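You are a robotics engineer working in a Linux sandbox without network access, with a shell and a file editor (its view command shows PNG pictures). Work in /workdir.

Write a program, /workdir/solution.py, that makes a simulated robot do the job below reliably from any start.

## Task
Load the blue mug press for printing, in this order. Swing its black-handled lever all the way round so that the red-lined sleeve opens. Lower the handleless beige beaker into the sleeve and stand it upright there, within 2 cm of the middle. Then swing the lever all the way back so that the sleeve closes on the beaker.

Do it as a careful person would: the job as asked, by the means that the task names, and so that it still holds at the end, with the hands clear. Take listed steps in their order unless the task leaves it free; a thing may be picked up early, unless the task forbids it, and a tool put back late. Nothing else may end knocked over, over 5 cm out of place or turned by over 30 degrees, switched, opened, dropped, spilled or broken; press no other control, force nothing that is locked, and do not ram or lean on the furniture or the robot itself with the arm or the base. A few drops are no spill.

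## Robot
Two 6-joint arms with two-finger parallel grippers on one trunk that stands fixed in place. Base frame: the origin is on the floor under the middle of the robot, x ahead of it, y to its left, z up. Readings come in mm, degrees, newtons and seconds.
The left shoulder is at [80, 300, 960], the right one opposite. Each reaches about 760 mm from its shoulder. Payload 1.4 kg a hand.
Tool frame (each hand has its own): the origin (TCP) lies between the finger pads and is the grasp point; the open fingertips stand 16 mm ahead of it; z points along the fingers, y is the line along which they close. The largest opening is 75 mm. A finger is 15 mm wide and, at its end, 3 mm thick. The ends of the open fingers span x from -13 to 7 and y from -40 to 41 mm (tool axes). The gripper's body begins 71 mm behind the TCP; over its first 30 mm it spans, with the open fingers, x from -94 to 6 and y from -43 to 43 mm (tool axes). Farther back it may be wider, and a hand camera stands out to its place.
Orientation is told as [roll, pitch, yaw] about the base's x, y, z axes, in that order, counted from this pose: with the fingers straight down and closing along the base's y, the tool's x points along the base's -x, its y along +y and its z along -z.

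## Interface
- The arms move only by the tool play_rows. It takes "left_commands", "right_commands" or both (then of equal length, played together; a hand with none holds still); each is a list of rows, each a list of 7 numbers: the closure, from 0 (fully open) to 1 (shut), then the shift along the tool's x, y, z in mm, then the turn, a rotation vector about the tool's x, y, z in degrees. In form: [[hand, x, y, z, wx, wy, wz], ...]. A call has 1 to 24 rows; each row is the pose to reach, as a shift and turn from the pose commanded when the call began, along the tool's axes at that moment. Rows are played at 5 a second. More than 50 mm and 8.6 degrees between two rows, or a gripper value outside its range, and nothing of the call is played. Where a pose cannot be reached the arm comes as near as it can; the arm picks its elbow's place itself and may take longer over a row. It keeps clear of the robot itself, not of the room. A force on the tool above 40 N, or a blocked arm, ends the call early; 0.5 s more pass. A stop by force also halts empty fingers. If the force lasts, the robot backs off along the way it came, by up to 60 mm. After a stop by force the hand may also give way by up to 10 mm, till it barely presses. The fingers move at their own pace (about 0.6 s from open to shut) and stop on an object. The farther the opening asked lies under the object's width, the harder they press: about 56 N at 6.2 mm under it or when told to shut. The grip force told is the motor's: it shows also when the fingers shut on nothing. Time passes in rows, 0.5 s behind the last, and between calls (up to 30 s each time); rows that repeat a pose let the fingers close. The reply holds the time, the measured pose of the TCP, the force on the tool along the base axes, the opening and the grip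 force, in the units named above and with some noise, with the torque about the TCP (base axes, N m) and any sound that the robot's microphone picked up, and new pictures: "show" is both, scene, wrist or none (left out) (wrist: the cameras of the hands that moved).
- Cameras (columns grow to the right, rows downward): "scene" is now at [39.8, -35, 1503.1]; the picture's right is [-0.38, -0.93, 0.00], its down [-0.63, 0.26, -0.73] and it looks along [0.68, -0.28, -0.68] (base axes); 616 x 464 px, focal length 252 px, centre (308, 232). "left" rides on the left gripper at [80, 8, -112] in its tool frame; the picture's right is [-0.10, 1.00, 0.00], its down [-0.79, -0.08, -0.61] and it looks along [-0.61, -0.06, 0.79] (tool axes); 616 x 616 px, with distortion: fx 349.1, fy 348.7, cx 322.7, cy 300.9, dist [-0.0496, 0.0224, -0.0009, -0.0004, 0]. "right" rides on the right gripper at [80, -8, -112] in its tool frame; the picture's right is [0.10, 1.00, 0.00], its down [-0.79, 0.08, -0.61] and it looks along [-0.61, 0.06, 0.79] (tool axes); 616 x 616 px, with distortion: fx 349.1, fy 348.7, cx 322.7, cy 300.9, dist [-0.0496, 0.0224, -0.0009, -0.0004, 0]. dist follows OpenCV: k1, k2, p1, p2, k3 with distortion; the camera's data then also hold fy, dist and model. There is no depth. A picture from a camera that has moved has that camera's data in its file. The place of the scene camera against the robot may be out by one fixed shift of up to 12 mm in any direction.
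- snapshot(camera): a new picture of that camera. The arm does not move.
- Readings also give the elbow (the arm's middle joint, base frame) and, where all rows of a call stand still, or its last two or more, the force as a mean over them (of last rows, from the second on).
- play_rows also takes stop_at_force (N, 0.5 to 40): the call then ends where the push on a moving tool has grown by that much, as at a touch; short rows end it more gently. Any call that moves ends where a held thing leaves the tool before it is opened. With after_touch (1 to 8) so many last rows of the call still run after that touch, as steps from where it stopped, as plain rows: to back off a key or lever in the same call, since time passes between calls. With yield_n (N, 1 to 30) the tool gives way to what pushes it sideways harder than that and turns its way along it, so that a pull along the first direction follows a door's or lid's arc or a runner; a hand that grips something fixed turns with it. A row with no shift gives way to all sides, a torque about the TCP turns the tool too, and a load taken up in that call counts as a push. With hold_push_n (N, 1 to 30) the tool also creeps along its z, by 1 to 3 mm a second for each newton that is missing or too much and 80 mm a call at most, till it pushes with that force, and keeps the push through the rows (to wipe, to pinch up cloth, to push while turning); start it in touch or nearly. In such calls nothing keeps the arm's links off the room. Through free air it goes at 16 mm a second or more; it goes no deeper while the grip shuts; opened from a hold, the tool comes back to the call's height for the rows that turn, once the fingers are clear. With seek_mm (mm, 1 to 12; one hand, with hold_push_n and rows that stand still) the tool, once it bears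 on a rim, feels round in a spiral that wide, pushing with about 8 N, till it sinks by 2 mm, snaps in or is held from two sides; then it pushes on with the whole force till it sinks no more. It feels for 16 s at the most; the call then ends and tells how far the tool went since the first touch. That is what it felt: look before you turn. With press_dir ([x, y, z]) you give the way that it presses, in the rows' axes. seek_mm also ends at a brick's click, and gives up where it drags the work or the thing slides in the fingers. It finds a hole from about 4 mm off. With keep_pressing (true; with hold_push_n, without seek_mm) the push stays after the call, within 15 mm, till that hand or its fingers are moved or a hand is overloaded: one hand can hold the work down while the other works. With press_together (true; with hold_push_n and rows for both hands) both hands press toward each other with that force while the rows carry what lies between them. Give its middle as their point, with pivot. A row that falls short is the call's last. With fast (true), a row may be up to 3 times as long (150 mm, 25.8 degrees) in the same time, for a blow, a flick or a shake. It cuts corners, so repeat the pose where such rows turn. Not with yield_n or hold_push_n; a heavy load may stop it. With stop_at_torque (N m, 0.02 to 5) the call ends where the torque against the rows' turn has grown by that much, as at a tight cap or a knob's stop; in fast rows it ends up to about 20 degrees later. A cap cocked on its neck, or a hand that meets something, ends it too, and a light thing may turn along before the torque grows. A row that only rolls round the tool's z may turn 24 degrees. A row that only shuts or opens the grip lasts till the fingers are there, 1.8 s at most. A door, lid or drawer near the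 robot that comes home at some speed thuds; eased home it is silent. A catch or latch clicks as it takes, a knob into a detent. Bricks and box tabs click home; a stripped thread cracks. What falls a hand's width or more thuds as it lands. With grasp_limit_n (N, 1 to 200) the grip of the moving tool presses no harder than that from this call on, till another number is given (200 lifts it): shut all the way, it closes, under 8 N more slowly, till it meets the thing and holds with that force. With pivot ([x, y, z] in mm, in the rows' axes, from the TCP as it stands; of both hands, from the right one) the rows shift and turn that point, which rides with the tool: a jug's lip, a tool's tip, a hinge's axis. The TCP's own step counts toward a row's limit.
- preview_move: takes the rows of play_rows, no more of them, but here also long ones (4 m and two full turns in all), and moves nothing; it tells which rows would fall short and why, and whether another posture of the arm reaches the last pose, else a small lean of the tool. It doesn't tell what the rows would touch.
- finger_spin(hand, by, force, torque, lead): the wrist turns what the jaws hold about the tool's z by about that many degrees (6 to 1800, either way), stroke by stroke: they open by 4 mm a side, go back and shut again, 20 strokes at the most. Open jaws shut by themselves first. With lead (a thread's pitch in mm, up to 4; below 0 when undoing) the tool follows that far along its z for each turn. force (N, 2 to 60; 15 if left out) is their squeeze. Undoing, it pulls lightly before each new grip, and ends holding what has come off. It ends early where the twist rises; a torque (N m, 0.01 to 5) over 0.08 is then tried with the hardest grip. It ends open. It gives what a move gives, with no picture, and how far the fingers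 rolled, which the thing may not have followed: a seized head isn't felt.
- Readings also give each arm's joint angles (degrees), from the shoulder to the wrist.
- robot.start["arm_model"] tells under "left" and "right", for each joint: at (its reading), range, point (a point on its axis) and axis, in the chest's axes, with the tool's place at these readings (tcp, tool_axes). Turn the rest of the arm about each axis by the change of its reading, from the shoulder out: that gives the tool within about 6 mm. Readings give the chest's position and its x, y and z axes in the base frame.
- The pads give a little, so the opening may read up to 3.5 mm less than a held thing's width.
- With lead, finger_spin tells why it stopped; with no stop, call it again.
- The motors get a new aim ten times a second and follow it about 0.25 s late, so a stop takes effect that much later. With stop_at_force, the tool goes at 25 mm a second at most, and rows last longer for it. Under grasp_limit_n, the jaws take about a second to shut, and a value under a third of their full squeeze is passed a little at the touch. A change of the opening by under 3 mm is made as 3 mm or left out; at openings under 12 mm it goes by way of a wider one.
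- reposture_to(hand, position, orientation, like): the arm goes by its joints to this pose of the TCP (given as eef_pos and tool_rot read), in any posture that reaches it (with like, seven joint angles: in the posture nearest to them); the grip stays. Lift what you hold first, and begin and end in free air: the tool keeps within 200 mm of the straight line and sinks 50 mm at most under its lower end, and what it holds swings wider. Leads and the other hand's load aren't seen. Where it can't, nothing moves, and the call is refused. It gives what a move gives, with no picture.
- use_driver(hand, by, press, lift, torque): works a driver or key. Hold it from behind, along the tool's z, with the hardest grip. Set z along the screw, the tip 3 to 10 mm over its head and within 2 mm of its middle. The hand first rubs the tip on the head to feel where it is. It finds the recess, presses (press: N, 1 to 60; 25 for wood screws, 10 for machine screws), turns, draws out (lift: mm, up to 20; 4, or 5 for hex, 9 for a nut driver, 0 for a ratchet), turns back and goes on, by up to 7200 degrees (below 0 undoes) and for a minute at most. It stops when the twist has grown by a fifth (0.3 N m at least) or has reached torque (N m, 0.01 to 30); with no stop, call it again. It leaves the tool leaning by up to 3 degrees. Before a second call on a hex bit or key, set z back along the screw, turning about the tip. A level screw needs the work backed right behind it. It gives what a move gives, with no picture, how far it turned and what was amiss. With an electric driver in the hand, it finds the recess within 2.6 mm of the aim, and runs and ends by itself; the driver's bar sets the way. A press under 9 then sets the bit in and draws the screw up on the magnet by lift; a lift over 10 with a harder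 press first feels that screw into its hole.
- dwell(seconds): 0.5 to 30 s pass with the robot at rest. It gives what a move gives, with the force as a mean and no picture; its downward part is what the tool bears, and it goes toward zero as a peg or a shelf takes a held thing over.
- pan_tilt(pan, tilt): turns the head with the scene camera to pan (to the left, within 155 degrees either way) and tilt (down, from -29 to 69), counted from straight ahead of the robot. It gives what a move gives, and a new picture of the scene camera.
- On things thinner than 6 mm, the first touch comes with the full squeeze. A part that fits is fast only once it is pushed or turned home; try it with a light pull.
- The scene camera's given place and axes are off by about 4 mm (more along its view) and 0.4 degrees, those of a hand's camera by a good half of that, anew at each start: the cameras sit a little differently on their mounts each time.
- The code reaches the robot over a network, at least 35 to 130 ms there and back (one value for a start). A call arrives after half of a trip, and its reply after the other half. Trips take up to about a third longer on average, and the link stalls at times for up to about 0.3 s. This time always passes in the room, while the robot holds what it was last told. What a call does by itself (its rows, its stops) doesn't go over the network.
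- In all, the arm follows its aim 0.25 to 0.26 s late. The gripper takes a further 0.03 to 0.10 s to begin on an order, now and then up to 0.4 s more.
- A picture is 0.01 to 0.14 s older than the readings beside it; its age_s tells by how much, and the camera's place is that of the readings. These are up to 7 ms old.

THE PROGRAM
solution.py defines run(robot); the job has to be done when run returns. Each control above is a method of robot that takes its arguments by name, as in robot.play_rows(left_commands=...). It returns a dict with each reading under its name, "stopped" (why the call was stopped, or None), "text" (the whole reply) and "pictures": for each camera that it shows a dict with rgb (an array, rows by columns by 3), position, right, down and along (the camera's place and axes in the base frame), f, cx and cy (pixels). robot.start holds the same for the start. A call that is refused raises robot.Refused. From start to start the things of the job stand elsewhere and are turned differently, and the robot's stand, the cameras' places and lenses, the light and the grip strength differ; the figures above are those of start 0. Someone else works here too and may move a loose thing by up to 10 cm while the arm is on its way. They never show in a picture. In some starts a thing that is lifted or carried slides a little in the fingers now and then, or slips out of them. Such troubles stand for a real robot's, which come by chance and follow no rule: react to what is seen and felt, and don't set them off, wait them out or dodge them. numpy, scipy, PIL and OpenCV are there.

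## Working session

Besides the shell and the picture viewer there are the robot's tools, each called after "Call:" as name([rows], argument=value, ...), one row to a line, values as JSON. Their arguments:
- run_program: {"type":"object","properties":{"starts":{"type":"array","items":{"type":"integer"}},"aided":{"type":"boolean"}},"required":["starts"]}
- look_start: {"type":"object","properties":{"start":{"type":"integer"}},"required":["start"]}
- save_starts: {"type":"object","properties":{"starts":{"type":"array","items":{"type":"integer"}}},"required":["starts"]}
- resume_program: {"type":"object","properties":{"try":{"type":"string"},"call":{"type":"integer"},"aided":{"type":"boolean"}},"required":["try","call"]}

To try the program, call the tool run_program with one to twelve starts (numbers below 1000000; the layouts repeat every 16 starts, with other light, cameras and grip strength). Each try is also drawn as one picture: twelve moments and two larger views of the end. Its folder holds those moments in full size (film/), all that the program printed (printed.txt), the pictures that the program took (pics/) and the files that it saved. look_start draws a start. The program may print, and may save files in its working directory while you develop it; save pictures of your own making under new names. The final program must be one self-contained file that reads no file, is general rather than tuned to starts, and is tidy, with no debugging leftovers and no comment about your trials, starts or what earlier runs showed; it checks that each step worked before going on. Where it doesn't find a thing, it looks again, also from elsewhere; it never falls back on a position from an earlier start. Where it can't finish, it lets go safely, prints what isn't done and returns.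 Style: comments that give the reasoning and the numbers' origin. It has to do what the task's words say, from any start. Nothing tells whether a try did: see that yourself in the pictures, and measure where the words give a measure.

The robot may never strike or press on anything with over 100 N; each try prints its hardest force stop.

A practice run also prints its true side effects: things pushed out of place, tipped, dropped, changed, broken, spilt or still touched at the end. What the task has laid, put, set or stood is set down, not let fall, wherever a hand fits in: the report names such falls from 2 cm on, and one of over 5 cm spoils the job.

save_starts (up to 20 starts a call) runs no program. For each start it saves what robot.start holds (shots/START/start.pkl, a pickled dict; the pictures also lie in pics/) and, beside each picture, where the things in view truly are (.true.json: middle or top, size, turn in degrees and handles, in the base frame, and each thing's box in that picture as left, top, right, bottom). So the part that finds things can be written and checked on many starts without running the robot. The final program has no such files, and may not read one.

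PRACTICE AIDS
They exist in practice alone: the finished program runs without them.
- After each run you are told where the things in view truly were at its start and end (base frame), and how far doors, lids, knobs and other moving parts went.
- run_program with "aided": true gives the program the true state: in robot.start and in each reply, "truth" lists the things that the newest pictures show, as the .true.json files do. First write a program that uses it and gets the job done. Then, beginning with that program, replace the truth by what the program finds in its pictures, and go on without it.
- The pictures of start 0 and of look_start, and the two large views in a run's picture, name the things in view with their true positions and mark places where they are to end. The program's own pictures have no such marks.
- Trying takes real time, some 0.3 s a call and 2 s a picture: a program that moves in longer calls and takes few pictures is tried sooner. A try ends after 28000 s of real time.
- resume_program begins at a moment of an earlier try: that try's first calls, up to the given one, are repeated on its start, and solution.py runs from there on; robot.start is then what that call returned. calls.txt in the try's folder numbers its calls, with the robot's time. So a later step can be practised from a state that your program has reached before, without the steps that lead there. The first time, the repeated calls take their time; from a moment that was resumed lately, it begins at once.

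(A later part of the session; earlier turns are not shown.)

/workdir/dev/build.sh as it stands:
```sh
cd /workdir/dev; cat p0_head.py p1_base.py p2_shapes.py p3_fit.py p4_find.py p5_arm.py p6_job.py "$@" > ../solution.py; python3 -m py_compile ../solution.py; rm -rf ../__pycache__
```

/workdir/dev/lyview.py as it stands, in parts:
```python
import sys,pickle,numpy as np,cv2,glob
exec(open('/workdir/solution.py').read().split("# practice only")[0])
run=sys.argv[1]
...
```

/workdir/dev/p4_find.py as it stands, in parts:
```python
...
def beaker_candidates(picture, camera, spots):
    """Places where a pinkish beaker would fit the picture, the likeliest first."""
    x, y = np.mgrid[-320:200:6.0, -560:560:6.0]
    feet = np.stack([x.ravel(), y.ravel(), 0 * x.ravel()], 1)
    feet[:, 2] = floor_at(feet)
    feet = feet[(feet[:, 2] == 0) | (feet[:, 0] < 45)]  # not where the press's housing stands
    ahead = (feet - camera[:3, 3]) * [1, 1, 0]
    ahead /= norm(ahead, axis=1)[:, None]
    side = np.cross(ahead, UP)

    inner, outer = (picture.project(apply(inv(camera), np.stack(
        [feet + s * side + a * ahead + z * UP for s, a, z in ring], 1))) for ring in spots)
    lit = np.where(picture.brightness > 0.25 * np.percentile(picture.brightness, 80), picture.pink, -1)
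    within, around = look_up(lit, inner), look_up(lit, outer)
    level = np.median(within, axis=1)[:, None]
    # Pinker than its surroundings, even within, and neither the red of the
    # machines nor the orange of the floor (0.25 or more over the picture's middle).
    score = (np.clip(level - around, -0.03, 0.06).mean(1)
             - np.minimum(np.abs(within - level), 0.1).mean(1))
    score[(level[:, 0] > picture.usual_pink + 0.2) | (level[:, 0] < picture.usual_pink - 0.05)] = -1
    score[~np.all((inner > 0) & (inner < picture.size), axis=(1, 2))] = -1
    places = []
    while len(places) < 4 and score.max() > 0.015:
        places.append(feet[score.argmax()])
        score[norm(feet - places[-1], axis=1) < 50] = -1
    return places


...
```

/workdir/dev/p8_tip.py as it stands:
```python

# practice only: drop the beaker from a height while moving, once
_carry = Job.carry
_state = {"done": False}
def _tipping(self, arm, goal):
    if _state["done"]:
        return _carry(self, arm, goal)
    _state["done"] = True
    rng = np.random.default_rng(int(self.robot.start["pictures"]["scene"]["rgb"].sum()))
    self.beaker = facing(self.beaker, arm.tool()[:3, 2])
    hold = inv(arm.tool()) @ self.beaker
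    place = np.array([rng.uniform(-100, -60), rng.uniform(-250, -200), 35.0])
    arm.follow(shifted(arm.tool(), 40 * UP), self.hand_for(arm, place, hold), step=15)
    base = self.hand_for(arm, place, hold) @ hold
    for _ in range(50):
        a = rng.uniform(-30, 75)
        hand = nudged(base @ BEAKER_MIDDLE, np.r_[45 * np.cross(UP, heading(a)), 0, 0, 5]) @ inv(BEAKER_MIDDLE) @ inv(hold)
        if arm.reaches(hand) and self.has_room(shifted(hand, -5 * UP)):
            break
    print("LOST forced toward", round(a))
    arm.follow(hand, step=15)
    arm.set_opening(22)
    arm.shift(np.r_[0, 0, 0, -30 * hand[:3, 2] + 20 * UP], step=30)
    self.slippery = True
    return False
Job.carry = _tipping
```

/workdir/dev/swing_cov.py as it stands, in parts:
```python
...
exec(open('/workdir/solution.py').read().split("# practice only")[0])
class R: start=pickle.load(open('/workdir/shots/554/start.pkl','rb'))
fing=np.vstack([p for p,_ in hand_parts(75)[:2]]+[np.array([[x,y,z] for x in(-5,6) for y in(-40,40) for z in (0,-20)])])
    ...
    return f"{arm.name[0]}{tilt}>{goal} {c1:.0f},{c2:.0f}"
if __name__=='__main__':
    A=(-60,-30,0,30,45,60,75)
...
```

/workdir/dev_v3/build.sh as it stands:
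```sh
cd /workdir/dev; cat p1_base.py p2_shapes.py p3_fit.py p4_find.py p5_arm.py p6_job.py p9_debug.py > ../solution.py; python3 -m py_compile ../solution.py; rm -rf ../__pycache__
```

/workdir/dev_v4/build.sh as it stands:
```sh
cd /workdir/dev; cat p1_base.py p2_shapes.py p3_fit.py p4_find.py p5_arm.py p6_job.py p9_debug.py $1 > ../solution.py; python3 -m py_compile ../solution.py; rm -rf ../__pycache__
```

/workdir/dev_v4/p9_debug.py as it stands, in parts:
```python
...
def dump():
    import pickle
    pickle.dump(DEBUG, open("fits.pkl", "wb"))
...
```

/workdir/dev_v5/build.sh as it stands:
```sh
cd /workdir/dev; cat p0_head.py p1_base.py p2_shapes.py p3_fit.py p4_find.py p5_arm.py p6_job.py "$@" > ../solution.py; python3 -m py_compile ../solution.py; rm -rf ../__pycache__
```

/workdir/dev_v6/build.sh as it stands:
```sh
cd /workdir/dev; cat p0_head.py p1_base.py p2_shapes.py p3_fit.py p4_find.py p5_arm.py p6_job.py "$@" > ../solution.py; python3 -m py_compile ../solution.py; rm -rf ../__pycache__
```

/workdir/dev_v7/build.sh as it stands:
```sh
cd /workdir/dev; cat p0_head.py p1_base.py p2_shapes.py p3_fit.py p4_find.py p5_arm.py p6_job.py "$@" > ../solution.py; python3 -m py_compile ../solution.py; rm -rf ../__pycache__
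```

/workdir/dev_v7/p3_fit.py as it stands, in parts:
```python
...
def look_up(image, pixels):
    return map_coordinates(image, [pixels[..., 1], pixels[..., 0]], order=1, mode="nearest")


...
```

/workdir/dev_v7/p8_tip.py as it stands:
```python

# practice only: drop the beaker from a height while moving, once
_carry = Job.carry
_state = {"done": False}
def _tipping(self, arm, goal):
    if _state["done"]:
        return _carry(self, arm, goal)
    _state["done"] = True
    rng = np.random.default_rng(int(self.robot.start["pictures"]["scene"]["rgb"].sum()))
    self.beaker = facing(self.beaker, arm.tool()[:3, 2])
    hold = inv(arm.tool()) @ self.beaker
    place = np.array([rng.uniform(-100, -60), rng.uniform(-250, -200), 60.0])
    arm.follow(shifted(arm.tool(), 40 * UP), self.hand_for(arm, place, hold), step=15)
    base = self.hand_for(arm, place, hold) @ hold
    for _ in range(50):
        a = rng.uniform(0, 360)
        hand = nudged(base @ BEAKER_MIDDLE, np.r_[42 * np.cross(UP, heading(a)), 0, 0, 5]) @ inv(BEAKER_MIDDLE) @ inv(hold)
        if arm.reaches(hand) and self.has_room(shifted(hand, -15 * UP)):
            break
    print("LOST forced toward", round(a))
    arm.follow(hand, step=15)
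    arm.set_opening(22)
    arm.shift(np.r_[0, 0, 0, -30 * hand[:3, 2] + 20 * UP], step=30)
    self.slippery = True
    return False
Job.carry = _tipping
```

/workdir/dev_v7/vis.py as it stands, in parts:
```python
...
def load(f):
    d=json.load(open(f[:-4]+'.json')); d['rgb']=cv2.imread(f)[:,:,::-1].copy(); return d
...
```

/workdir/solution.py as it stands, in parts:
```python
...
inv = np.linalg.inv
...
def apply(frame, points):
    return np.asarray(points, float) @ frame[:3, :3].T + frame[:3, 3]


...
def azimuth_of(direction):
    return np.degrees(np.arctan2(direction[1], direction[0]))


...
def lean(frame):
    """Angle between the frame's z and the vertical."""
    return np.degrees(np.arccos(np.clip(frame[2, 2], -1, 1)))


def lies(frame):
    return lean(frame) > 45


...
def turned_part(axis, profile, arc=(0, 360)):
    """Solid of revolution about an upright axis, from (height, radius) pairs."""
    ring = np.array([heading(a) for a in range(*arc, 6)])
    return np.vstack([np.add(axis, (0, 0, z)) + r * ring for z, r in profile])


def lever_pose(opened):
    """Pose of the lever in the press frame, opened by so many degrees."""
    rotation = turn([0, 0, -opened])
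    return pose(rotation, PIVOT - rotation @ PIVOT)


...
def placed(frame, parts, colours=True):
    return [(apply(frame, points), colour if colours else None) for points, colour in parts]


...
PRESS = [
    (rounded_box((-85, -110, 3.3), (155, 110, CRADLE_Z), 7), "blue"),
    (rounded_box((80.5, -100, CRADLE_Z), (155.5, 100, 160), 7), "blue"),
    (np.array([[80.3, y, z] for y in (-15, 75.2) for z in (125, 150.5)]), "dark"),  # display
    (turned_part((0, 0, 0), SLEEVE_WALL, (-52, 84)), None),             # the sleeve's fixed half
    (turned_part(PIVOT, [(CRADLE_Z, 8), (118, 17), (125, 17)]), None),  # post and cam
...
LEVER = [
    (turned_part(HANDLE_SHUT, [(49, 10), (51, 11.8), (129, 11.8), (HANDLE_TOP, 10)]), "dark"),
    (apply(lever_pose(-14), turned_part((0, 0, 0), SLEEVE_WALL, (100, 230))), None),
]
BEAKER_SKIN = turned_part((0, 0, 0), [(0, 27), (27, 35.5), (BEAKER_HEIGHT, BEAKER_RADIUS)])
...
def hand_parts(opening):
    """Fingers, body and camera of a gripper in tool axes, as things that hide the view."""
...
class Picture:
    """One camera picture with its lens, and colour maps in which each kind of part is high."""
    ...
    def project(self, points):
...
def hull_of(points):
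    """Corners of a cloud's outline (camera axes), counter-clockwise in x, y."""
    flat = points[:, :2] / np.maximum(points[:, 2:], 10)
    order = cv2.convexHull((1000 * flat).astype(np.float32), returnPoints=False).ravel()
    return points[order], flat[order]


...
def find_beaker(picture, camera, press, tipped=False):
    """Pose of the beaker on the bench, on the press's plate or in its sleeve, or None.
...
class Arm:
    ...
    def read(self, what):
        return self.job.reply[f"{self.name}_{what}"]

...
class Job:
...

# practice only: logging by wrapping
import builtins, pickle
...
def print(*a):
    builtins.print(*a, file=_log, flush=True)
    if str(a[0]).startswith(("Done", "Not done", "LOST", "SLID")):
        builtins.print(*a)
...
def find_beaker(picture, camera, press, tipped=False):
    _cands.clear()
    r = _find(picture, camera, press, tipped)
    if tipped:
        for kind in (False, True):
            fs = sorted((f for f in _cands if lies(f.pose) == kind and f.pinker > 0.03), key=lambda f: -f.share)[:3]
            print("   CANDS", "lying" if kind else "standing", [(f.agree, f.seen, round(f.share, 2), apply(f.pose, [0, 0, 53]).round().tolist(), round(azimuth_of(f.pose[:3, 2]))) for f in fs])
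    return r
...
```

View /workdir/m1.png

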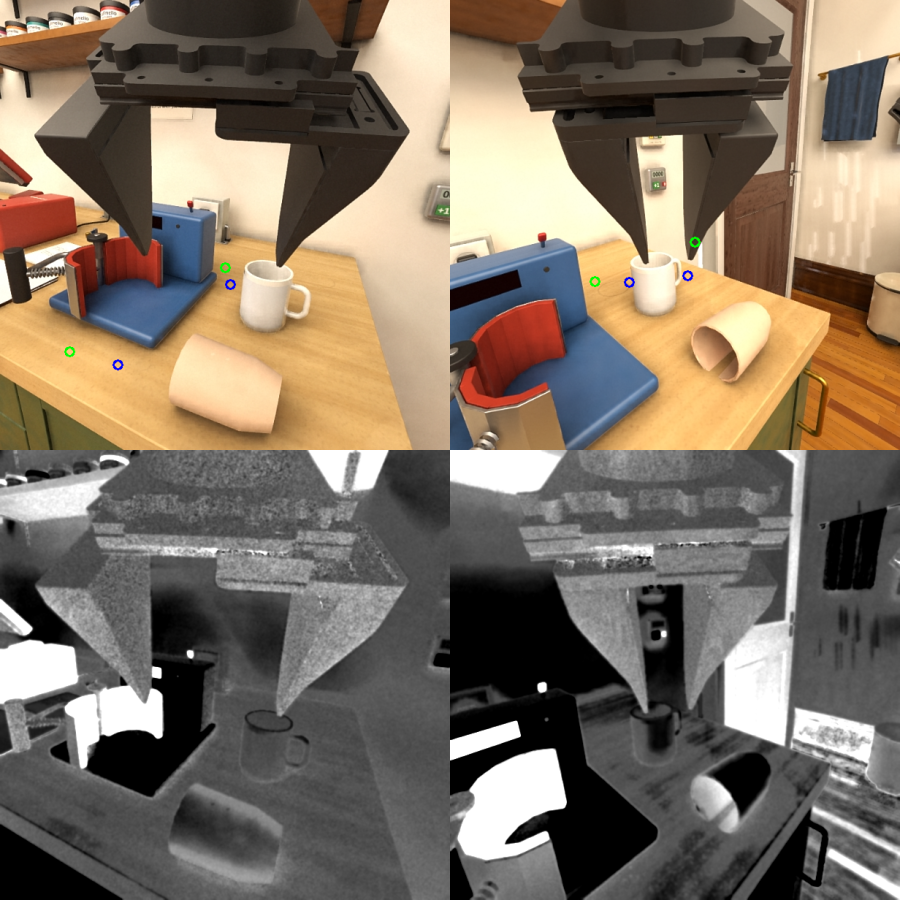

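```bash
cd /workdir; cat > dev/lycorp.py <<'EOF'
import sys,pickle,numpy as np,cv2,glob,collections
out=[]
for run in sorted(glob.glob('/workdir/runs/03[6-9]_*')+glob.glob('/workdir/runs/04*')):
    try: D=pickle.load(open(run+'/fits.pkl','rb'))
    except Exception: continue
    groups=[]
    for d in D:
        if groups and groups[-1][0][1] is d[1]: groups[-1].append(d)
        else: groups.append([d])
    for i,g in enumerate(groups):
        if 'dist' in g[0][1] and len(g)>=8: out.append((run[-12:],i,g[0][1],g[0][6]))
print(len(out)); pickle.dump(out,open('/workdir/dev/lycorp.pkl','wb'))
EOF
python3 dev/lycorp.py
cat > dev/lyeval.py <<'EOF'
import sys,pickle,numpy as np,cv2,time
from multiprocessing import Pool
exec(open('/workdir/solution.py').read().split("# practice only")[0])
C=pickle.load(open('/workdir/dev/lycorp.pkl','rb'))
def one(k):
    run,i,data,cam=C[k]
    P=Picture(data)
    side=8 if np.dot(data['right'],data['right']) and False else 0
    mount=MOUNT
    P.cover=[p for p,_ in placed(inv(mount),hand_parts(50))]
    t=time.process_time()
    b=find_beaker(P,cam,PRESS+placed(lever_pose(58),LEVER),tipped=True)
    im=data['rgb'][...,::-1].copy()
    if b is not None:
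        q=P.project(hull_of(apply(inv(cam)@b,BEAKER_SKIN))[0]); cv2.polylines(im,[q.astype(np.int32)],True,(0,160,0) if lies(b) else (255,0,0),3)
        q=P.project(apply(inv(cam)@b,turned_part((0,0,0),[(106,38.7)]))); cv2.polylines(im,[q.astype(np.int32)],True,(0,0,255),2)
    im=cv2.resize(im[::-1,::-1][200:],(222,150),interpolation=cv2.INTER_AREA); cv2.putText(im,f'{k} {run[:3]}/{run[-3:]}',(2,12),0,.45,(0,255,255),1)
    return (None if b is None else (apply(b,[0,0,53]).round().tolist(),round(lean(b)),round(azimuth_of(b[:3,2])))),im,time.process_time()-t
st=pickle.load(open('/workdir/shots/554/start.pkl','rb'))
class R: start=st
MOUNT=Job(R).right.mount
if __name__=='__main__':
    with Pool(2) as P: res=P.map(one,range(len(C)))
    print('none:',[k for k,r in enumerate(res) if r[0] is None],'time',np.mean([r[2] for r in res]).round(1))
    pickle.dump([r[0] for r in res],open(sys.argv[1],'wb'))
    ims=[r[1] for r in res]
    while len(ims)%8: ims.append(0*ims[0])
    cv2.imwrite('/workdir/m1.png',np.vstack([np.hstack(ims[i:i+8]) for i in range(0,len(ims),8)]))
EOF
sh dev/build.sh; time OMP_NUM_THREADS=1 python3 dev/lyeval.py /tmp/a.pkl
```

```text
50
none: [16, 39, 40, 41, 48] time 6.8
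real	3m13.423s
user	5m40.372s
sys	0m3.263s
```

View /workdir/m1.png

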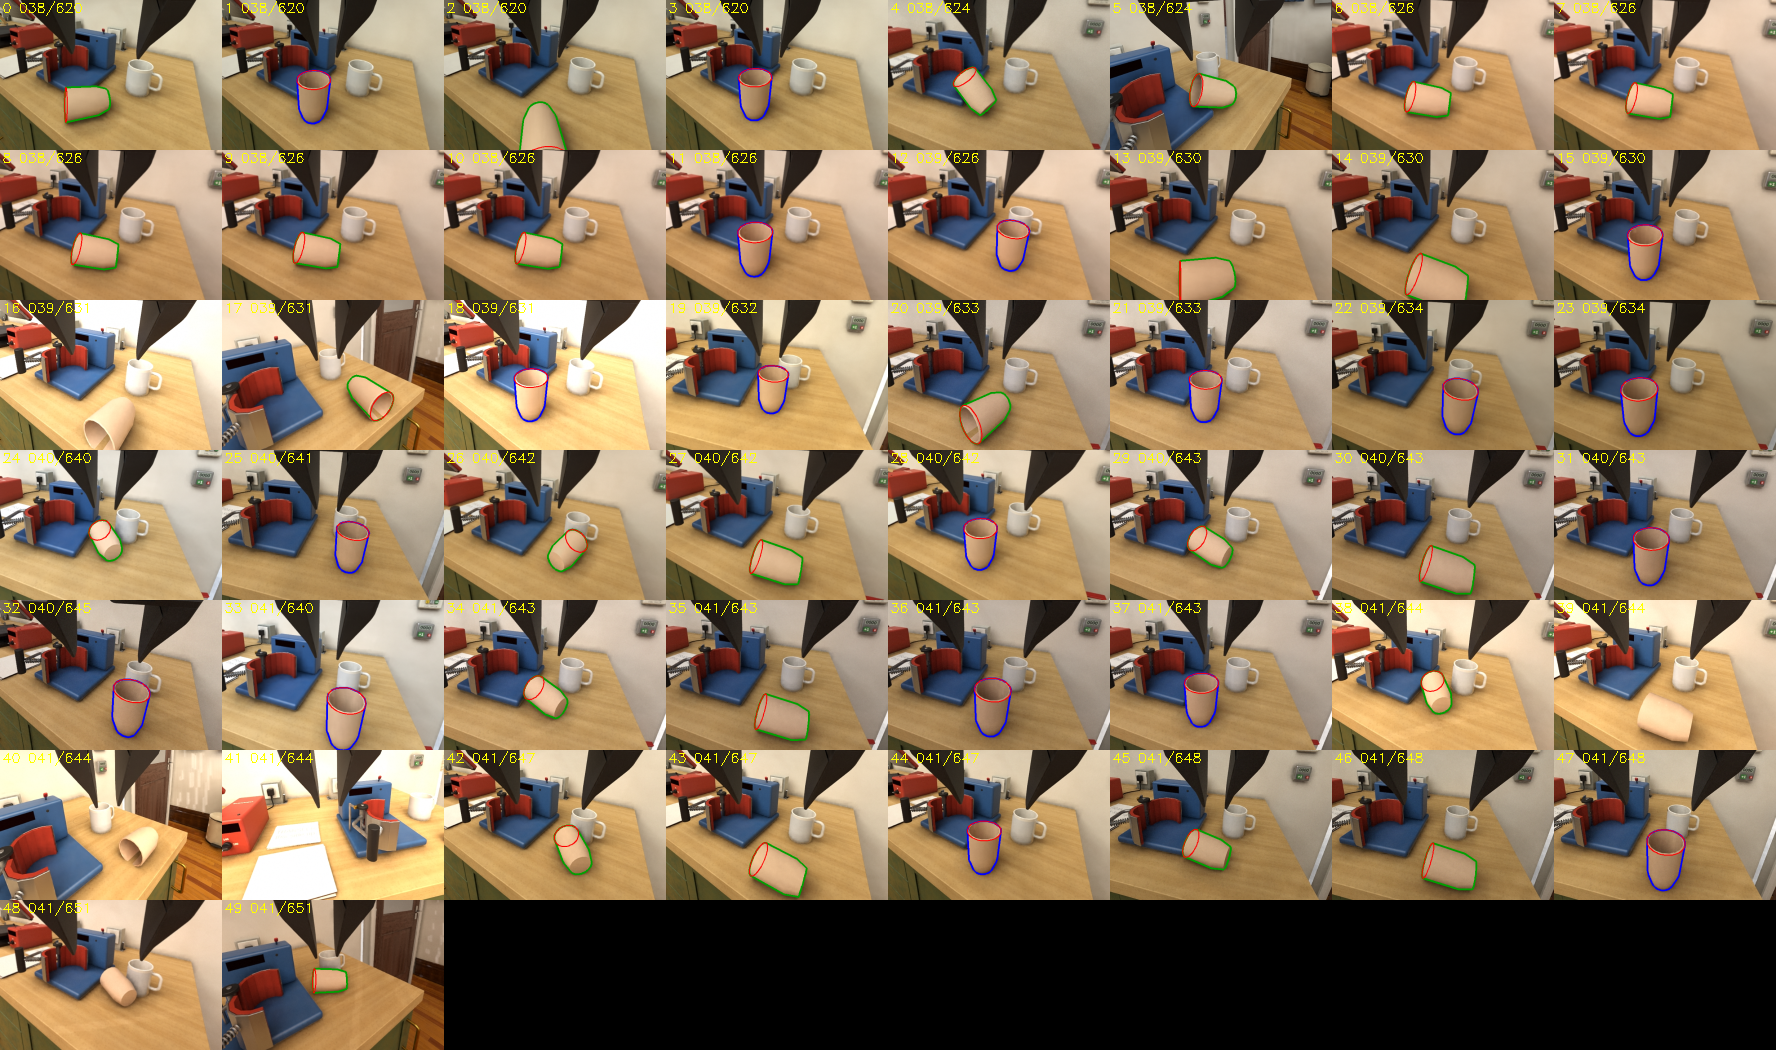

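```bash
cd /workdir; python3 - <<'EOF'
p='dev/p4_find.py'; s=open(p).read()
s=s.replace('''    level = np.median(within, axis=1)[:, None]
''','''    pinkest = np.percentile(within, 85, axis=1)[:, None]  # what glares may be as pink as this
    within = np.where(look_up(picture.glare, inner) > 0.5, np.maximum(within, pinkest), within)
    level = np.median(within, axis=1)[:, None]
''')
open(p,'w').write(s)
EOF
sh dev/build.sh; OMP_NUM_THREADS=1 python3 dev/lyeval.py /tmp/b.pkl; python3 - <<'EOF'
import pickle
a,b=(pickle.load(open(f'/tmp/{n}.pkl','rb')) for n in 'ab')
for k,(x,y) in enumerate(zip(a,b)):
    if (x is None)!=(y is None) or (x and max(abs(p-q) for p,q in zip(x[0],y[0]))>5): print(k,x,y)
EOF
cat dev/heads.py | head -40
```

```text
none: [41] time 6.7
16 None ([-112.0, -232.0, 34.0], 87, 173)
39 None ([-114.0, -232.0, 35.0], 88, 91)
40 None ([-114.0, -230.0, 34.0], 88, 92)
48 None ([2.0, -194.0, 36.0], 90, 56)
import sys,pickle,glob,json,numpy as np
from multiprocessing import Pool
src=sys.argv[1]; gains=[float(g) for g in sys.argv[2].split(',')]
exec(open(src).read().split("# practice only")[0])
def one(d):
    s=pickle.load(open(d+'/start.pkl','rb')); data=s['pictures']['scene']
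    T=json.load(open(d+'/pics/000_scene.true.json'))
    T=T if isinstance(T,list) else T['things']
    b=[t for t in T if 'beaker' in t['name']]
    rgb=data['rgb']; ceil=np.percentile(rgb[...,0],99.8)
    p=Picture(data)
    info=dict(start=d.split('/')[-1],ceil=ceil,med=np.median(rgb[...,0]))
    if not b: return info
    c=np.array(b[0].get('centre',b[0].get('middle')))
    px=p.project(apply(inv(p.stated_pose),[c]))[0].astype(int)
    patch=rgb[px[1]-8:px[1]+8,px[0]-6:px[0]+6,0]
    info['beaker']=np.percentile(patch,[50,90])
    key='/tmp/press_%s.pkl'%info['start']
    try: press=pickle.load(open(key,'rb'))
    except Exception:
        press=find_press(p); pickle.dump(press,open(key,'wb'))
    info['press']=press is not None
    if press is None: return info
    info['err']=[]
    for g in gains:
        dd=dict(data); dd['rgb']=np.clip(rgb*g,0,255).astype(np.uint8); q=Picture(dd)
        f=find_beaker(q,inv(press)@q.stated_pose,PRESS+LEVER)
        info['err'].append(np.nan if f is None else norm(apply(press@f,[0,0,53])-c))
    return info
if __name__=='__main__':
    with Pool(2) as P: R=P.map(one,sorted(glob.glob('/workdir/shots/*')))
    R=[r for r in R if 'beaker' in r]
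    R.sort(key=lambda r:-r['beaker'][1])
    print(len(R),'press not found',[r['start'] for r in R if not r['press']])
    for r in R[:8]+R[-4:]: print(r['start'],r['ceil'],r['med'],r['beaker'],np.round(r.get('err',[]),0))
    R=[r for r in R if r['press']]
    for k,g in enumerate(gains):
        e=np.array([r['err'][k] for r in R])
        print('gain',g,'none',[r['start'] for r in R if np.isnan(r['err'][k])],'wrong',[(r['start'],round(r['err'][k])) for r in R if r['err'][k]>25],'mean',np.nanmean(np.where(e>25,np.nan,e)).round(1))
```

```bash
cd /workdir; grep -n "pinkest" solution.py; ls shots | wc -l; (OMP_NUM_THREADS=1 timeout 270 python3 dev/heads.py solution.py 1,1.25 | tail -2; OMP_NUM_THREADS=1 timeout 270 python3 dev/heads.py dev/solution_035.py 1,1.25 | tail -2)
```

```text
470:    pinkest = np.percentile(within, 85, axis=1)[:, None]  # what glares may be as pink as this
471:    within = np.where(look_up(picture.glare, inner) > 0.5, np.maximum(within, pinkest), within)
116
gain 1.0 none ['545', '552', '529', '577', '513', '561', '554', '568', '520', '504', '8', '536', '593', '1', '584'] wrong [] mean 10.4
gain 1.25 none ['519', '4', '545', '552', '529', '577', '513', '561', '568', '520', '504', '8', '536', '593', '1', '584'] wrong [] mean 10.6
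gain 1.0 none ['545', '552', '529', '577', '513', '561', '554', '568', '520', '504', '8', '536', '593', '1', '584'] wrong [] mean 10.4
gain 1.25 none ['519', '575', '580', '532', '4', '545', '523', '552', '529', '577', '513', '561', '568', '520', '504', '8', '536', '593', '1', '584'] wrong [] mean 10.2
```

```bash
cd /workdir; sed -i 's/a = rng.uniform(-30, 75)/a = rng.uniform(-30, 75) if self.robot.start["pictures"]["scene"]["rgb"].mean() > 150 else rng.choice([-1, -1, 1]) * rng.uniform(60, 125)/' dev/p8_tip.py; sh dev/build.sh p9_debug.py p8_tip.py
```

```text
(no output)
```

Call:
run_program(starts=[644,652,653,655,657,659], aided=true)

```text
start 644: the program ran to its end; ended at 341 s after 164 calls; force stops 0; side effects: none; picture: runs/042_start644/film.png
truly, at the start (base frame, mm): mug press clamp middle [528.0, 58.0, 974.0], turned to 58.0 degrees (shut 0.0, open 58.0); bisque beaker middle [532.0, -163.0, 933.0], turned -40.0 degrees; mug press cradle top [598.0, 50.0, 904.0], turned -90.0 degrees; hardboard place mat middle [513.0, 330.0, 886.0], turned -87.0 degrees; hardboard place mat middle [513.0, 330.0, 882.0], turned -90.0 degrees; transfer card middle [678.0, 330.0, 883.0], turned -93.0 degrees; transfer card middle [678.0, 330.0, 881.0], turned -90.0 degrees; mug with transfer middle [668.0, -197.0, 927.0], turned -90.0 degrees; screen bench fourth unit top drawer middle [617.0, 457.0, 741.0], slid to 0.0 (shut 0.0, open 380.0); mug press jaw middle [573.0, 54.0, 949.0], turned to -0.0 degrees (shut 0.0, open 14.0); heat press power switch middle [631.0, 530.0, 1015.0], turned to -24.0 degrees (shut -24.0, open 24.0); mug press middle [633.0, 50.0, 960.0], turned -90.0 degrees; screen bench fourth unit second drawer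 middle [617.0, 457.0, 595.0], slid to 0.0 (shut 0.0, open 380.0)
truly, at the end (base frame, mm): mug press clamp middle [528.0, 58.0, 974.0], turned to 57.9 degrees (shut 0.0, open 58.0); bisque beaker middle [607.0, 52.0, 959.0], turned -64.0 degrees; hardboard place mat middle [513.0, 330.0, 886.0], turned -87.0 degrees; hardboard place mat middle [513.0, 330.0, 882.0], turned -90.0 degrees; heat press heat dial middle [599.0, 515.0, 922.0], turned to 0.0 degrees (shut 0.0, open 180.0); heat press power switch middle [631.0, 530.0, 1015.0], turned to -24.0 degrees (shut -24.0, open 24.0); transfer card middle [678.0, 330.0, 883.0], turned -93.0 degrees; transfer card middle [678.0, 330.0, 881.0], turned -90.0 degrees; mug press jaw middle [571.0, 54.0, 949.0], turned to 2.1 degrees (shut 0.0, open 14.0); mug with transfer middle [668.0, -197.0, 927.0], turned -90.0 degrees
truly, parts that move: mug press clamp turns from 0 (shut) to 58 (open) degrees: 58 at the start, -0 to 58 on the way, 57.9 at the end; screen bench fourth unit top drawer slides from 0 (shut) to 380 (open) mm: 0 at the start, 0 to 0 on the way, 0 at the end; mug press jaw turns from 0 (shut) to 14 (open) degrees: -0 at the start, -0 to 2.2 on the way, 2.1 at the end; heat press power switch turns from -24 (shut) to 24 (open) degrees: -24 at the start, -24 to -24 on the way, -24 at the end; screen bench fourth unit second drawer slides from 0 (shut) to 380 (open) mm: 0 at the start, 0 to 0 on the way, 0 at the end; heat press heat dial turns from 0 (shut) to 180 (open) degrees: 0 at the start, 0 to 0 on the way, 0 at the end; mug press power switch turns from -24 (shut) to 24 (open) degrees: -24 at the start, -24 to -24 on the way, -24 at the end
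LOST forced toward 97
SLID: RIGHTING None az 91.0 [ -79. -169.   35.]
SLID: SWING right (30, 91)
SLID: RIGHTING ('left', [0.95, -0.02, -0.31], (52, -33.0)) az 91.0 [-116. -230.   35.]
Done: the beaker stands in the closed sleeve, 10 mm from its middle.

start 652: the program ran to its end; ended at 218 s after 112 calls; force stops 0; side effects: none; picture: runs/042_start652/film.png
truly, at the start (base frame, mm): mug press clamp middle [578.0, 158.0, 974.0], turned to 58.0 degrees (shut 0.0, open 58.0); bisque beaker middle [589.0, -104.0, 933.0], turned 90.0 degrees; mug press cradle top [648.0, 150.0, 904.0], turned -90.0 degrees; hardboard place mat middle [563.0, 430.0, 886.0], turned -87.0 degrees; hardboard place mat middle [563.0, 430.0, 882.0], turned -90.0 degrees; mug press jaw middle [623.0, 154.0, 949.0], turned to -0.0 degrees (shut 0.0, open 14.0); transfer card middle [728.0, 430.0, 883.0], turned -93.0 degrees; transfer card middle [728.0, 430.0, 881.0], turned -90.0 degrees; mug press middle [683.0, 150.0, 960.0], turned -90.0 degrees; mug with transfer middle [718.0, -97.0, 927.0], turned -90.0 degrees; screen bench fourth unit top drawer middle [667.0, 557.0, 741.0], slid to 0.0 (shut 0.0, open 380.0); heat press heat dial middle [649.0, 615.0, 922.0], turned to 0.0 degrees (shut 0.0, open 180.0)
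truly, at the end (base frame, mm): mug press clamp middle [578.0, 158.0, 974.0], turned to 57.9 degrees (shut 0.0, open 58.0); bisque beaker middle [656.0, 151.0, 959.0], turned 112.0 degrees; hardboard place mat middle [563.0, 430.0, 886.0], turned -87.0 degrees; hardboard place mat middle [563.0, 430.0, 882.0], turned -90.0 degrees; mug press jaw middle [620.0, 154.0, 949.0], turned to 2.3 degrees (shut 0.0, open 14.0)
truly, parts that move: mug press clamp turns from 0 (shut) to 58 (open) degrees: 58 at the start, -0 to 58 on the way, 57.9 at the end; mug press jaw turns from 0 (shut) to 14 (open) degrees: -0 at the start, -0 to 2.4 on the way, 2.3 at the end; screen bench fourth unit top drawer slides from 0 (shut) to 380 (open) mm: 0 at the start, 0 to 0 on the way, 0 at the end; heat press heat dial turns from 0 (shut) to 180 (open) degrees: 0 at the start, 0 to 0 on the way, 0 at the end; mug press power switch turns from -24 (shut) to 24 (open) degrees: -24 at the start, -24 to -24 on the way, -24 at the end; heat press power switch turns from -24 (shut) to 24 (open) degrees: -24 at the start, -24 to -24 on the way, -24 at the end
LOST forced toward -124
Done: the beaker stands in the closed sleeve, 7 mm from its middle.

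start 653: the program ran to its end; ended at 208 s after 109 calls; force stops 0; side effects: none; picture: runs/042_start653/film.png
truly, at the start (base frame, mm): mug press clamp middle [528.0, 8.0, 974.0], turned to 58.0 degrees (shut 0.0, open 58.0); bisque beaker middle [484.0, -250.0, 933.0], turned -116.0 degrees; mug press cradle top [598.0, 0.0, 904.0], turned -90.0 degrees; hardboard place mat middle [513.0, 280.0, 886.0], turned -87.0 degrees; hardboard place mat middle [513.0, 280.0, 882.0], turned -90.0 degrees; heat press heat dial middle [599.0, 465.0, 922.0], turned to 0.0 degrees (shut 0.0, open 180.0); transfer card middle [678.0, 280.0, 883.0], turned -93.0 degrees; transfer card middle [678.0, 280.0, 881.0], turned -90.0 degrees; screen bench fourth unit top drawer middle [617.0, 407.0, 741.0], slid to 0.0 (shut 0.0, open 380.0); mug press jaw middle [573.0, 4.0, 949.0], turned to -0.0 degrees (shut 0.0, open 14.0); mug with transfer middle [668.0, -247.0, 927.0], turned -90.0 degrees; screen bench fourth unit second drawer middle [617.0, 407.0, 595.0], slid to 0.0 (shut 0.0, open 380.0); heat press middle [698.0, 625.0, 947.0], turned -90.0 degrees; mug press middle [633.0, 0.0, 960.0], turned -90.0 degrees
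truly, at the end (base frame, mm): mug press clamp middle [528.0, 8.0, 974.0], turned to 57.9 degrees (shut 0.0, open 58.0); bisque beaker middle [605.0, 3.0, 958.0], turned -111.0 degrees; mug press cradle top [598.0, 0.0, 904.0], turned -90.0 degrees; hardboard place mat middle [513.0, 280.0, 886.0], turned -87.0 degrees; hardboard place mat middle [513.0, 280.0, 882.0], turned -90.0 degrees; heat press heat dial middle [599.0, 465.0, 922.0], turned to 0.0 degrees (shut 0.0, open 180.0); mug with transfer middle [668.0, -247.0, 927.0], turned -90.0 degrees; transfer card middle [678.0, 280.0, 883.0], turned -93.0 degrees; transfer card middle [678.0, 280.0, 881.0], turned -90.0 degrees
truly, parts that move: mug press clamp turns from 0 (shut) to 58 (open) degrees: 58 at the start, -0 to 58 on the way, 57.9 at the end; heat press heat dial turns from 0 (shut) to 180 (open) degrees: 0 at the start, 0 to 0 on the way, 0 at the end; screen bench fourth unit top drawer slides from 0 (shut) to 380 (open) mm: 0 at the start, 0 to 0 on the way, 0 at the end; mug press jaw turns from 0 (shut) to 14 (open) degrees: -0 at the start, -0 to 3.1 on the way, 2.9 at the end; screen bench fourth unit second drawer slides from 0 (shut) to 380 (open) mm: 0 at the start, 0 to 0 on the way, 0 at the end; mug press power switch turns from -24 (shut) to 24 (open) degrees: -24 at the start, -24 to -24 on the way, -24 at the end; heat press power switch turns from -24 (shut) to 24 (open) degrees: -24 at the start, -24 to -24 on the way, -24 at the end
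LOST forced toward -96
Done: the beaker stands in the closed sleeve, 9 mm from its middle.

start 655: the program ran to its end; ended at 168 s after 76 calls; force stops 0; side effects: bisque ware tipped; bisque ware was dropped, not set down; bisque beaker was let fall 6 cm into its place; picture: runs/042_start655/film.png
truly, at the start (base frame, mm): mug press clamp middle [528.0, -42.0, 974.0], turned to 58.0 degrees (shut 0.0, open 58.0); bisque beaker middle [454.0, -140.0, 933.0], turned -91.0 degrees; hardboard place mat middle [513.0, 230.0, 886.0], turned -87.0 degrees; hardboard place mat middle [513.0, 230.0, 882.0], turned -90.0 degrees; heat press heat dial middle [599.0, 415.0, 922.0], turned to 0.0 degrees (shut 0.0, open 180.0); mug with transfer middle [668.0, -297.0, 927.0], turned -90.0 degrees; screen bench fourth unit top drawer middle [617.0, 357.0, 741.0], slid to 0.0 (shut 0.0, open 380.0); transfer card middle [678.0, 230.0, 883.0], turned -93.0 degrees; transfer card middle [678.0, 230.0, 881.0], turned -90.0 degrees; mug press jaw middle [573.0, -46.0, 949.0], turned to -0.0 degrees (shut 0.0, open 14.0); screen bench fourth unit second drawer middle [617.0, 357.0, 595.0], slid to 0.0 (shut 0.0, open 380.0); mug press middle [633.0, -50.0, 960.0], turned -90.0 degrees; heat press middle [698.0, 575.0, 947.0], turned -90.0 degrees; screen bench fifth unit door middle [449.0, -212.0, 466.0], turned to 0.0 degrees (shut 0.0, open 95.0)
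truly, at the end (base frame, mm): mug press clamp middle [510.0, 37.0, 974.0], turned to 0.0 degrees (shut 0.0, open 58.0); bisque beaker middle [541.0, -222.0, 912.0], turned -93.0 degrees; mug press cradle top [598.0, -50.0, 904.0], turned -90.0 degrees; hardboard place mat middle [513.0, 230.0, 886.0], turned -87.0 degrees; hardboard place mat middle [513.0, 230.0, 882.0], turned -90.0 degrees; heat press power switch middle [631.0, 430.0, 1015.0], turned to -24.0 degrees (shut -24.0, open 24.0); heat press heat dial middle [599.0, 415.0, 922.0], turned to 0.0 degrees (shut 0.0, open 180.0); mug with transfer middle [670.0, -298.0, 927.0], turned -90.0 degrees; mug press jaw middle [530.0, -4.0, 949.0], turned to -0.0 degrees (shut 0.0, open 14.0); heat press hot plate middle [683.0, 620.0, 1117.0], slid to -0.0 (shut 0.0, open 14.0); transfer card middle [678.0, 230.0, 883.0], turned -93.0 degrees; transfer card middle [678.0, 230.0, 881.0], turned -90.0 degrees
truly, parts that move: mug press clamp turns from 0 (shut) to 58 (open) degrees: 58 at the start, -0 to 58 on the way, 0 at the end; heat press heat dial turns from 0 (shut) to 180 (open) degrees: 0 at the start, 0 to 0 on the way, 0 at the end; screen bench fourth unit top drawer slides from 0 (shut) to 380 (open) mm: 0 at the start, 0 to 0 on the way, 0 at the end; mug press jaw turns from 0 (shut) to 14 (open) degrees: -0 at the start, -0 to -0 on the way, -0 at the end; screen bench fourth unit second drawer slides from 0 (shut) to 380 (open) mm: 0 at the start, 0 to 0 on the way, 0 at the end; screen bench fifth unit door turns from 0 (shut) to 95 (open) degrees: 0 at the start, 0 to 0 on the way, 0 at the end; heat press hot plate slides from 0 (shut) to 14 (open) mm: -0 at the start, -0 to -0 on the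 way, -0 at the end; mug press power switch turns from -24 (shut) to 24 (open) degrees: -24 at the start, -24 to -24 on the way, -24 at the end
LOST forced toward 79
SLID: RIGHTING None az 71.0 [ -32. -197.   34.]
SLID: SWING right (15, 98)
SLID: RIGHTING None az 174.0 [ -60. -175.   35.]
Not done: stand the beaker in the sleeve, close the sleeve on it (the beaker lies on its side where no hand can take it).

start 657: the program ran to its end; ended at 229 s after 117 calls; force stops 0; side effects: none; picture: runs/042_start657/film.png
truly, at the start (base frame, mm): mug press clamp middle [528.0, -42.0, 974.0], turned to 58.0 degrees (shut 0.0, open 58.0); bisque beaker middle [560.0, -301.0, 933.0], turned 76.0 degrees; mug press cradle top [598.0, -50.0, 904.0], turned -90.0 degrees; hardboard place mat middle [513.0, 230.0, 886.0], turned -87.0 degrees; hardboard place mat middle [513.0, 230.0, 882.0], turned -90.0 degrees; heat press heat dial middle [599.0, 415.0, 922.0], turned to 0.0 degrees (shut 0.0, open 180.0); screen bench fourth unit top drawer middle [617.0, 357.0, 741.0], slid to 0.0 (shut 0.0, open 380.0); mug with transfer middle [668.0, -297.0, 927.0], turned -90.0 degrees; transfer card middle [678.0, 230.0, 883.0], turned -93.0 degrees; transfer card middle [678.0, 230.0, 881.0], turned -90.0 degrees; mug press jaw middle [573.0, -46.0, 949.0], turned to -0.0 degrees (shut 0.0, open 14.0); screen bench fourth unit second drawer middle [617.0, 357.0, 595.0], slid to 0.0 (shut 0.0, open 380.0); heat press middle [698.0, 575.0, 947.0], turned -90.0 degrees; mug press middle [633.0, -50.0, 960.0], turned -90.0 degrees; screen bench fifth unit door middle [449.0, -212.0, 466.0], turned to 0.0 degrees (shut 0.0, open 95.0)
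truly, at the end (base frame, mm): mug press clamp middle [528.0, -42.0, 974.0], turned to 57.9 degrees (shut 0.0, open 58.0); bisque beaker middle [605.0, -47.0, 958.0], turned 68.0 degrees; mug press cradle top [598.0, -50.0, 904.0], turned -90.0 degrees; hardboard place mat middle [513.0, 230.0, 886.0], turned -87.0 degrees; hardboard place mat middle [513.0, 230.0, 882.0], turned -90.0 degrees; heat press power switch middle [631.0, 430.0, 1015.0], turned to -24.0 degrees (shut -24.0, open 24.0); heat press heat dial middle [599.0, 415.0, 922.0], turned to 0.0 degrees (shut 0.0, open 180.0); mug with transfer middle [668.0, -297.0, 927.0], turned -90.0 degrees; transfer card middle [678.0, 230.0, 883.0], turned -93.0 degrees; mug press jaw middle [570.0, -45.0, 949.0], turned to 3.0 degrees (shut 0.0, open 14.0); transfer card middle [678.0, 230.0, 881.0], turned -90.0 degrees; heat press hot plate middle [683.0, 620.0, 1117.0], slid to -0.0 (shut 0.0, open 14.0); heat press middle [698.0, 575.0, 947.0], turned -90.0 degrees
truly, parts that move: mug press clamp turns from 0 (shut) to 58 (open) degrees: 58 at the start, -0 to 58 on the way, 57.9 at the end; heat press heat dial turns from 0 (shut) to 180 (open) degrees: 0 at the start, 0 to 0 on the way, 0 at the end; screen bench fourth unit top drawer slides from 0 (shut) to 380 (open) mm: 0 at the start, 0 to 0 on the way, 0 at the end; mug press jaw turns from 0 (shut) to 14 (open) degrees: -0 at the start, -0 to 3.2 on the way, 3 at the end; screen bench fourth unit second drawer slides from 0 (shut) to 380 (open) mm: 0 at the start, 0 to 0 on the way, 0 at the end; screen bench fifth unit door turns from 0 (shut) to 95 (open) degrees: 0 at the start, 0 to 0 on the way, 0 at the end; heat press hot plate slides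 from 0 (shut) to 14 (open) mm: -0 at the start, -0 to -0 on the way, -0 at the end; mug press power switch turns from -24 (shut) to 24 (open) degrees: -24 at the start, -24 to -24 on the way, -24 at the end
LOST forced toward -60
Done: the beaker stands in the closed sleeve, 7 mm from its middle.

start 659: the program ran to its end; ended at 326 s after 155 calls; force stops 0; side effects: none; picture: runs/042_start659/film.png
truly, at the start (base frame, mm): mug press clamp middle [528.0, 8.0, 974.0], turned to 58.0 degrees (shut 0.0, open 58.0); bisque beaker middle [451.0, -224.0, 933.0], turned -79.0 degrees; mug press cradle top [598.0, 0.0, 904.0], turned -90.0 degrees; hardboard place mat middle [513.0, 280.0, 886.0], turned -87.0 degrees; hardboard place mat middle [513.0, 280.0, 882.0], turned -90.0 degrees; heat press heat dial middle [599.0, 465.0, 922.0], turned to 0.0 degrees (shut 0.0, open 180.0); transfer card middle [678.0, 280.0, 883.0], turned -93.0 degrees; transfer card middle [678.0, 280.0, 881.0], turned -90.0 degrees; screen bench fourth unit top drawer middle [617.0, 407.0, 741.0], slid to 0.0 (shut 0.0, open 380.0); mug press jaw middle [573.0, 4.0, 949.0], turned to -0.0 degrees (shut 0.0, open 14.0); mug with transfer middle [668.0, -247.0, 927.0], turned -90.0 degrees; screen bench fourth unit second drawer middle [617.0, 407.0, 595.0], slid to 0.0 (shut 0.0, open 380.0); mug press middle [633.0, 0.0, 960.0], turned -90.0 degrees; heat press middle [698.0, 625.0, 947.0], turned -90.0 degrees
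truly, at the end (base frame, mm): mug press clamp middle [528.0, 8.0, 974.0], turned to 57.9 degrees (shut 0.0, open 58.0); bisque beaker middle [605.0, 4.0, 959.0], turned -108.0 degrees; hardboard place mat middle [513.0, 280.0, 886.0], turned -87.0 degrees; hardboard place mat middle [513.0, 280.0, 882.0], turned -90.0 degrees; heat press power switch middle [631.0, 480.0, 1015.0], turned to -24.0 degrees (shut -24.0, open 24.0); heat press heat dial middle [599.0, 465.0, 922.0], turned to 0.0 degrees (shut 0.0, open 180.0); mug with transfer middle [668.0, -247.0, 927.0], turned -90.0 degrees; transfer card middle [678.0, 280.0, 883.0], turned -93.0 degrees; transfer card middle [678.0, 280.0, 881.0], turned -90.0 degrees
truly, parts that move: mug press clamp turns from 0 (shut) to 58 (open) degrees: 58 at the start, -0 to 58 on the way, 57.9 at the end; heat press heat dial turns from 0 (shut) to 180 (open) degrees: 0 at the start, 0 to 0 on the way, 0 at the end; screen bench fourth unit top drawer slides from 0 (shut) to 380 (open) mm: 0 at the start, 0 to 0 on the way, 0 at the end; mug press jaw turns from 0 (shut) to 14 (open) degrees: -0 at the start, -0 to 2.7 on the way, 2.6 at the end; screen bench fourth unit second drawer slides from 0 (shut) to 380 (open) mm: 0 at the start, 0 to 0 on the way, 0 at the end; heat press power switch turns from -24 (shut) to 24 (open) degrees: -24 at the start, -24 to -24 on the way, -24 at the end; mug press power switch turns from -24 (shut) to 24 (open) degrees: -24 at the start, -24 to -24 on the way, -24 at the end
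LOST forced toward 79
SLID: RIGHTING None az 82.0 [ -71. -172.   43.]
SLID: SWING right (15, 91)
SLID: RIGHTING ('left', [0.95, 0.02, -0.31], (68, -33.0)) az 92.0 [-117. -211.   34.]
Done: the beaker stands in the closed sleeve, 10 mm from its middle.
```

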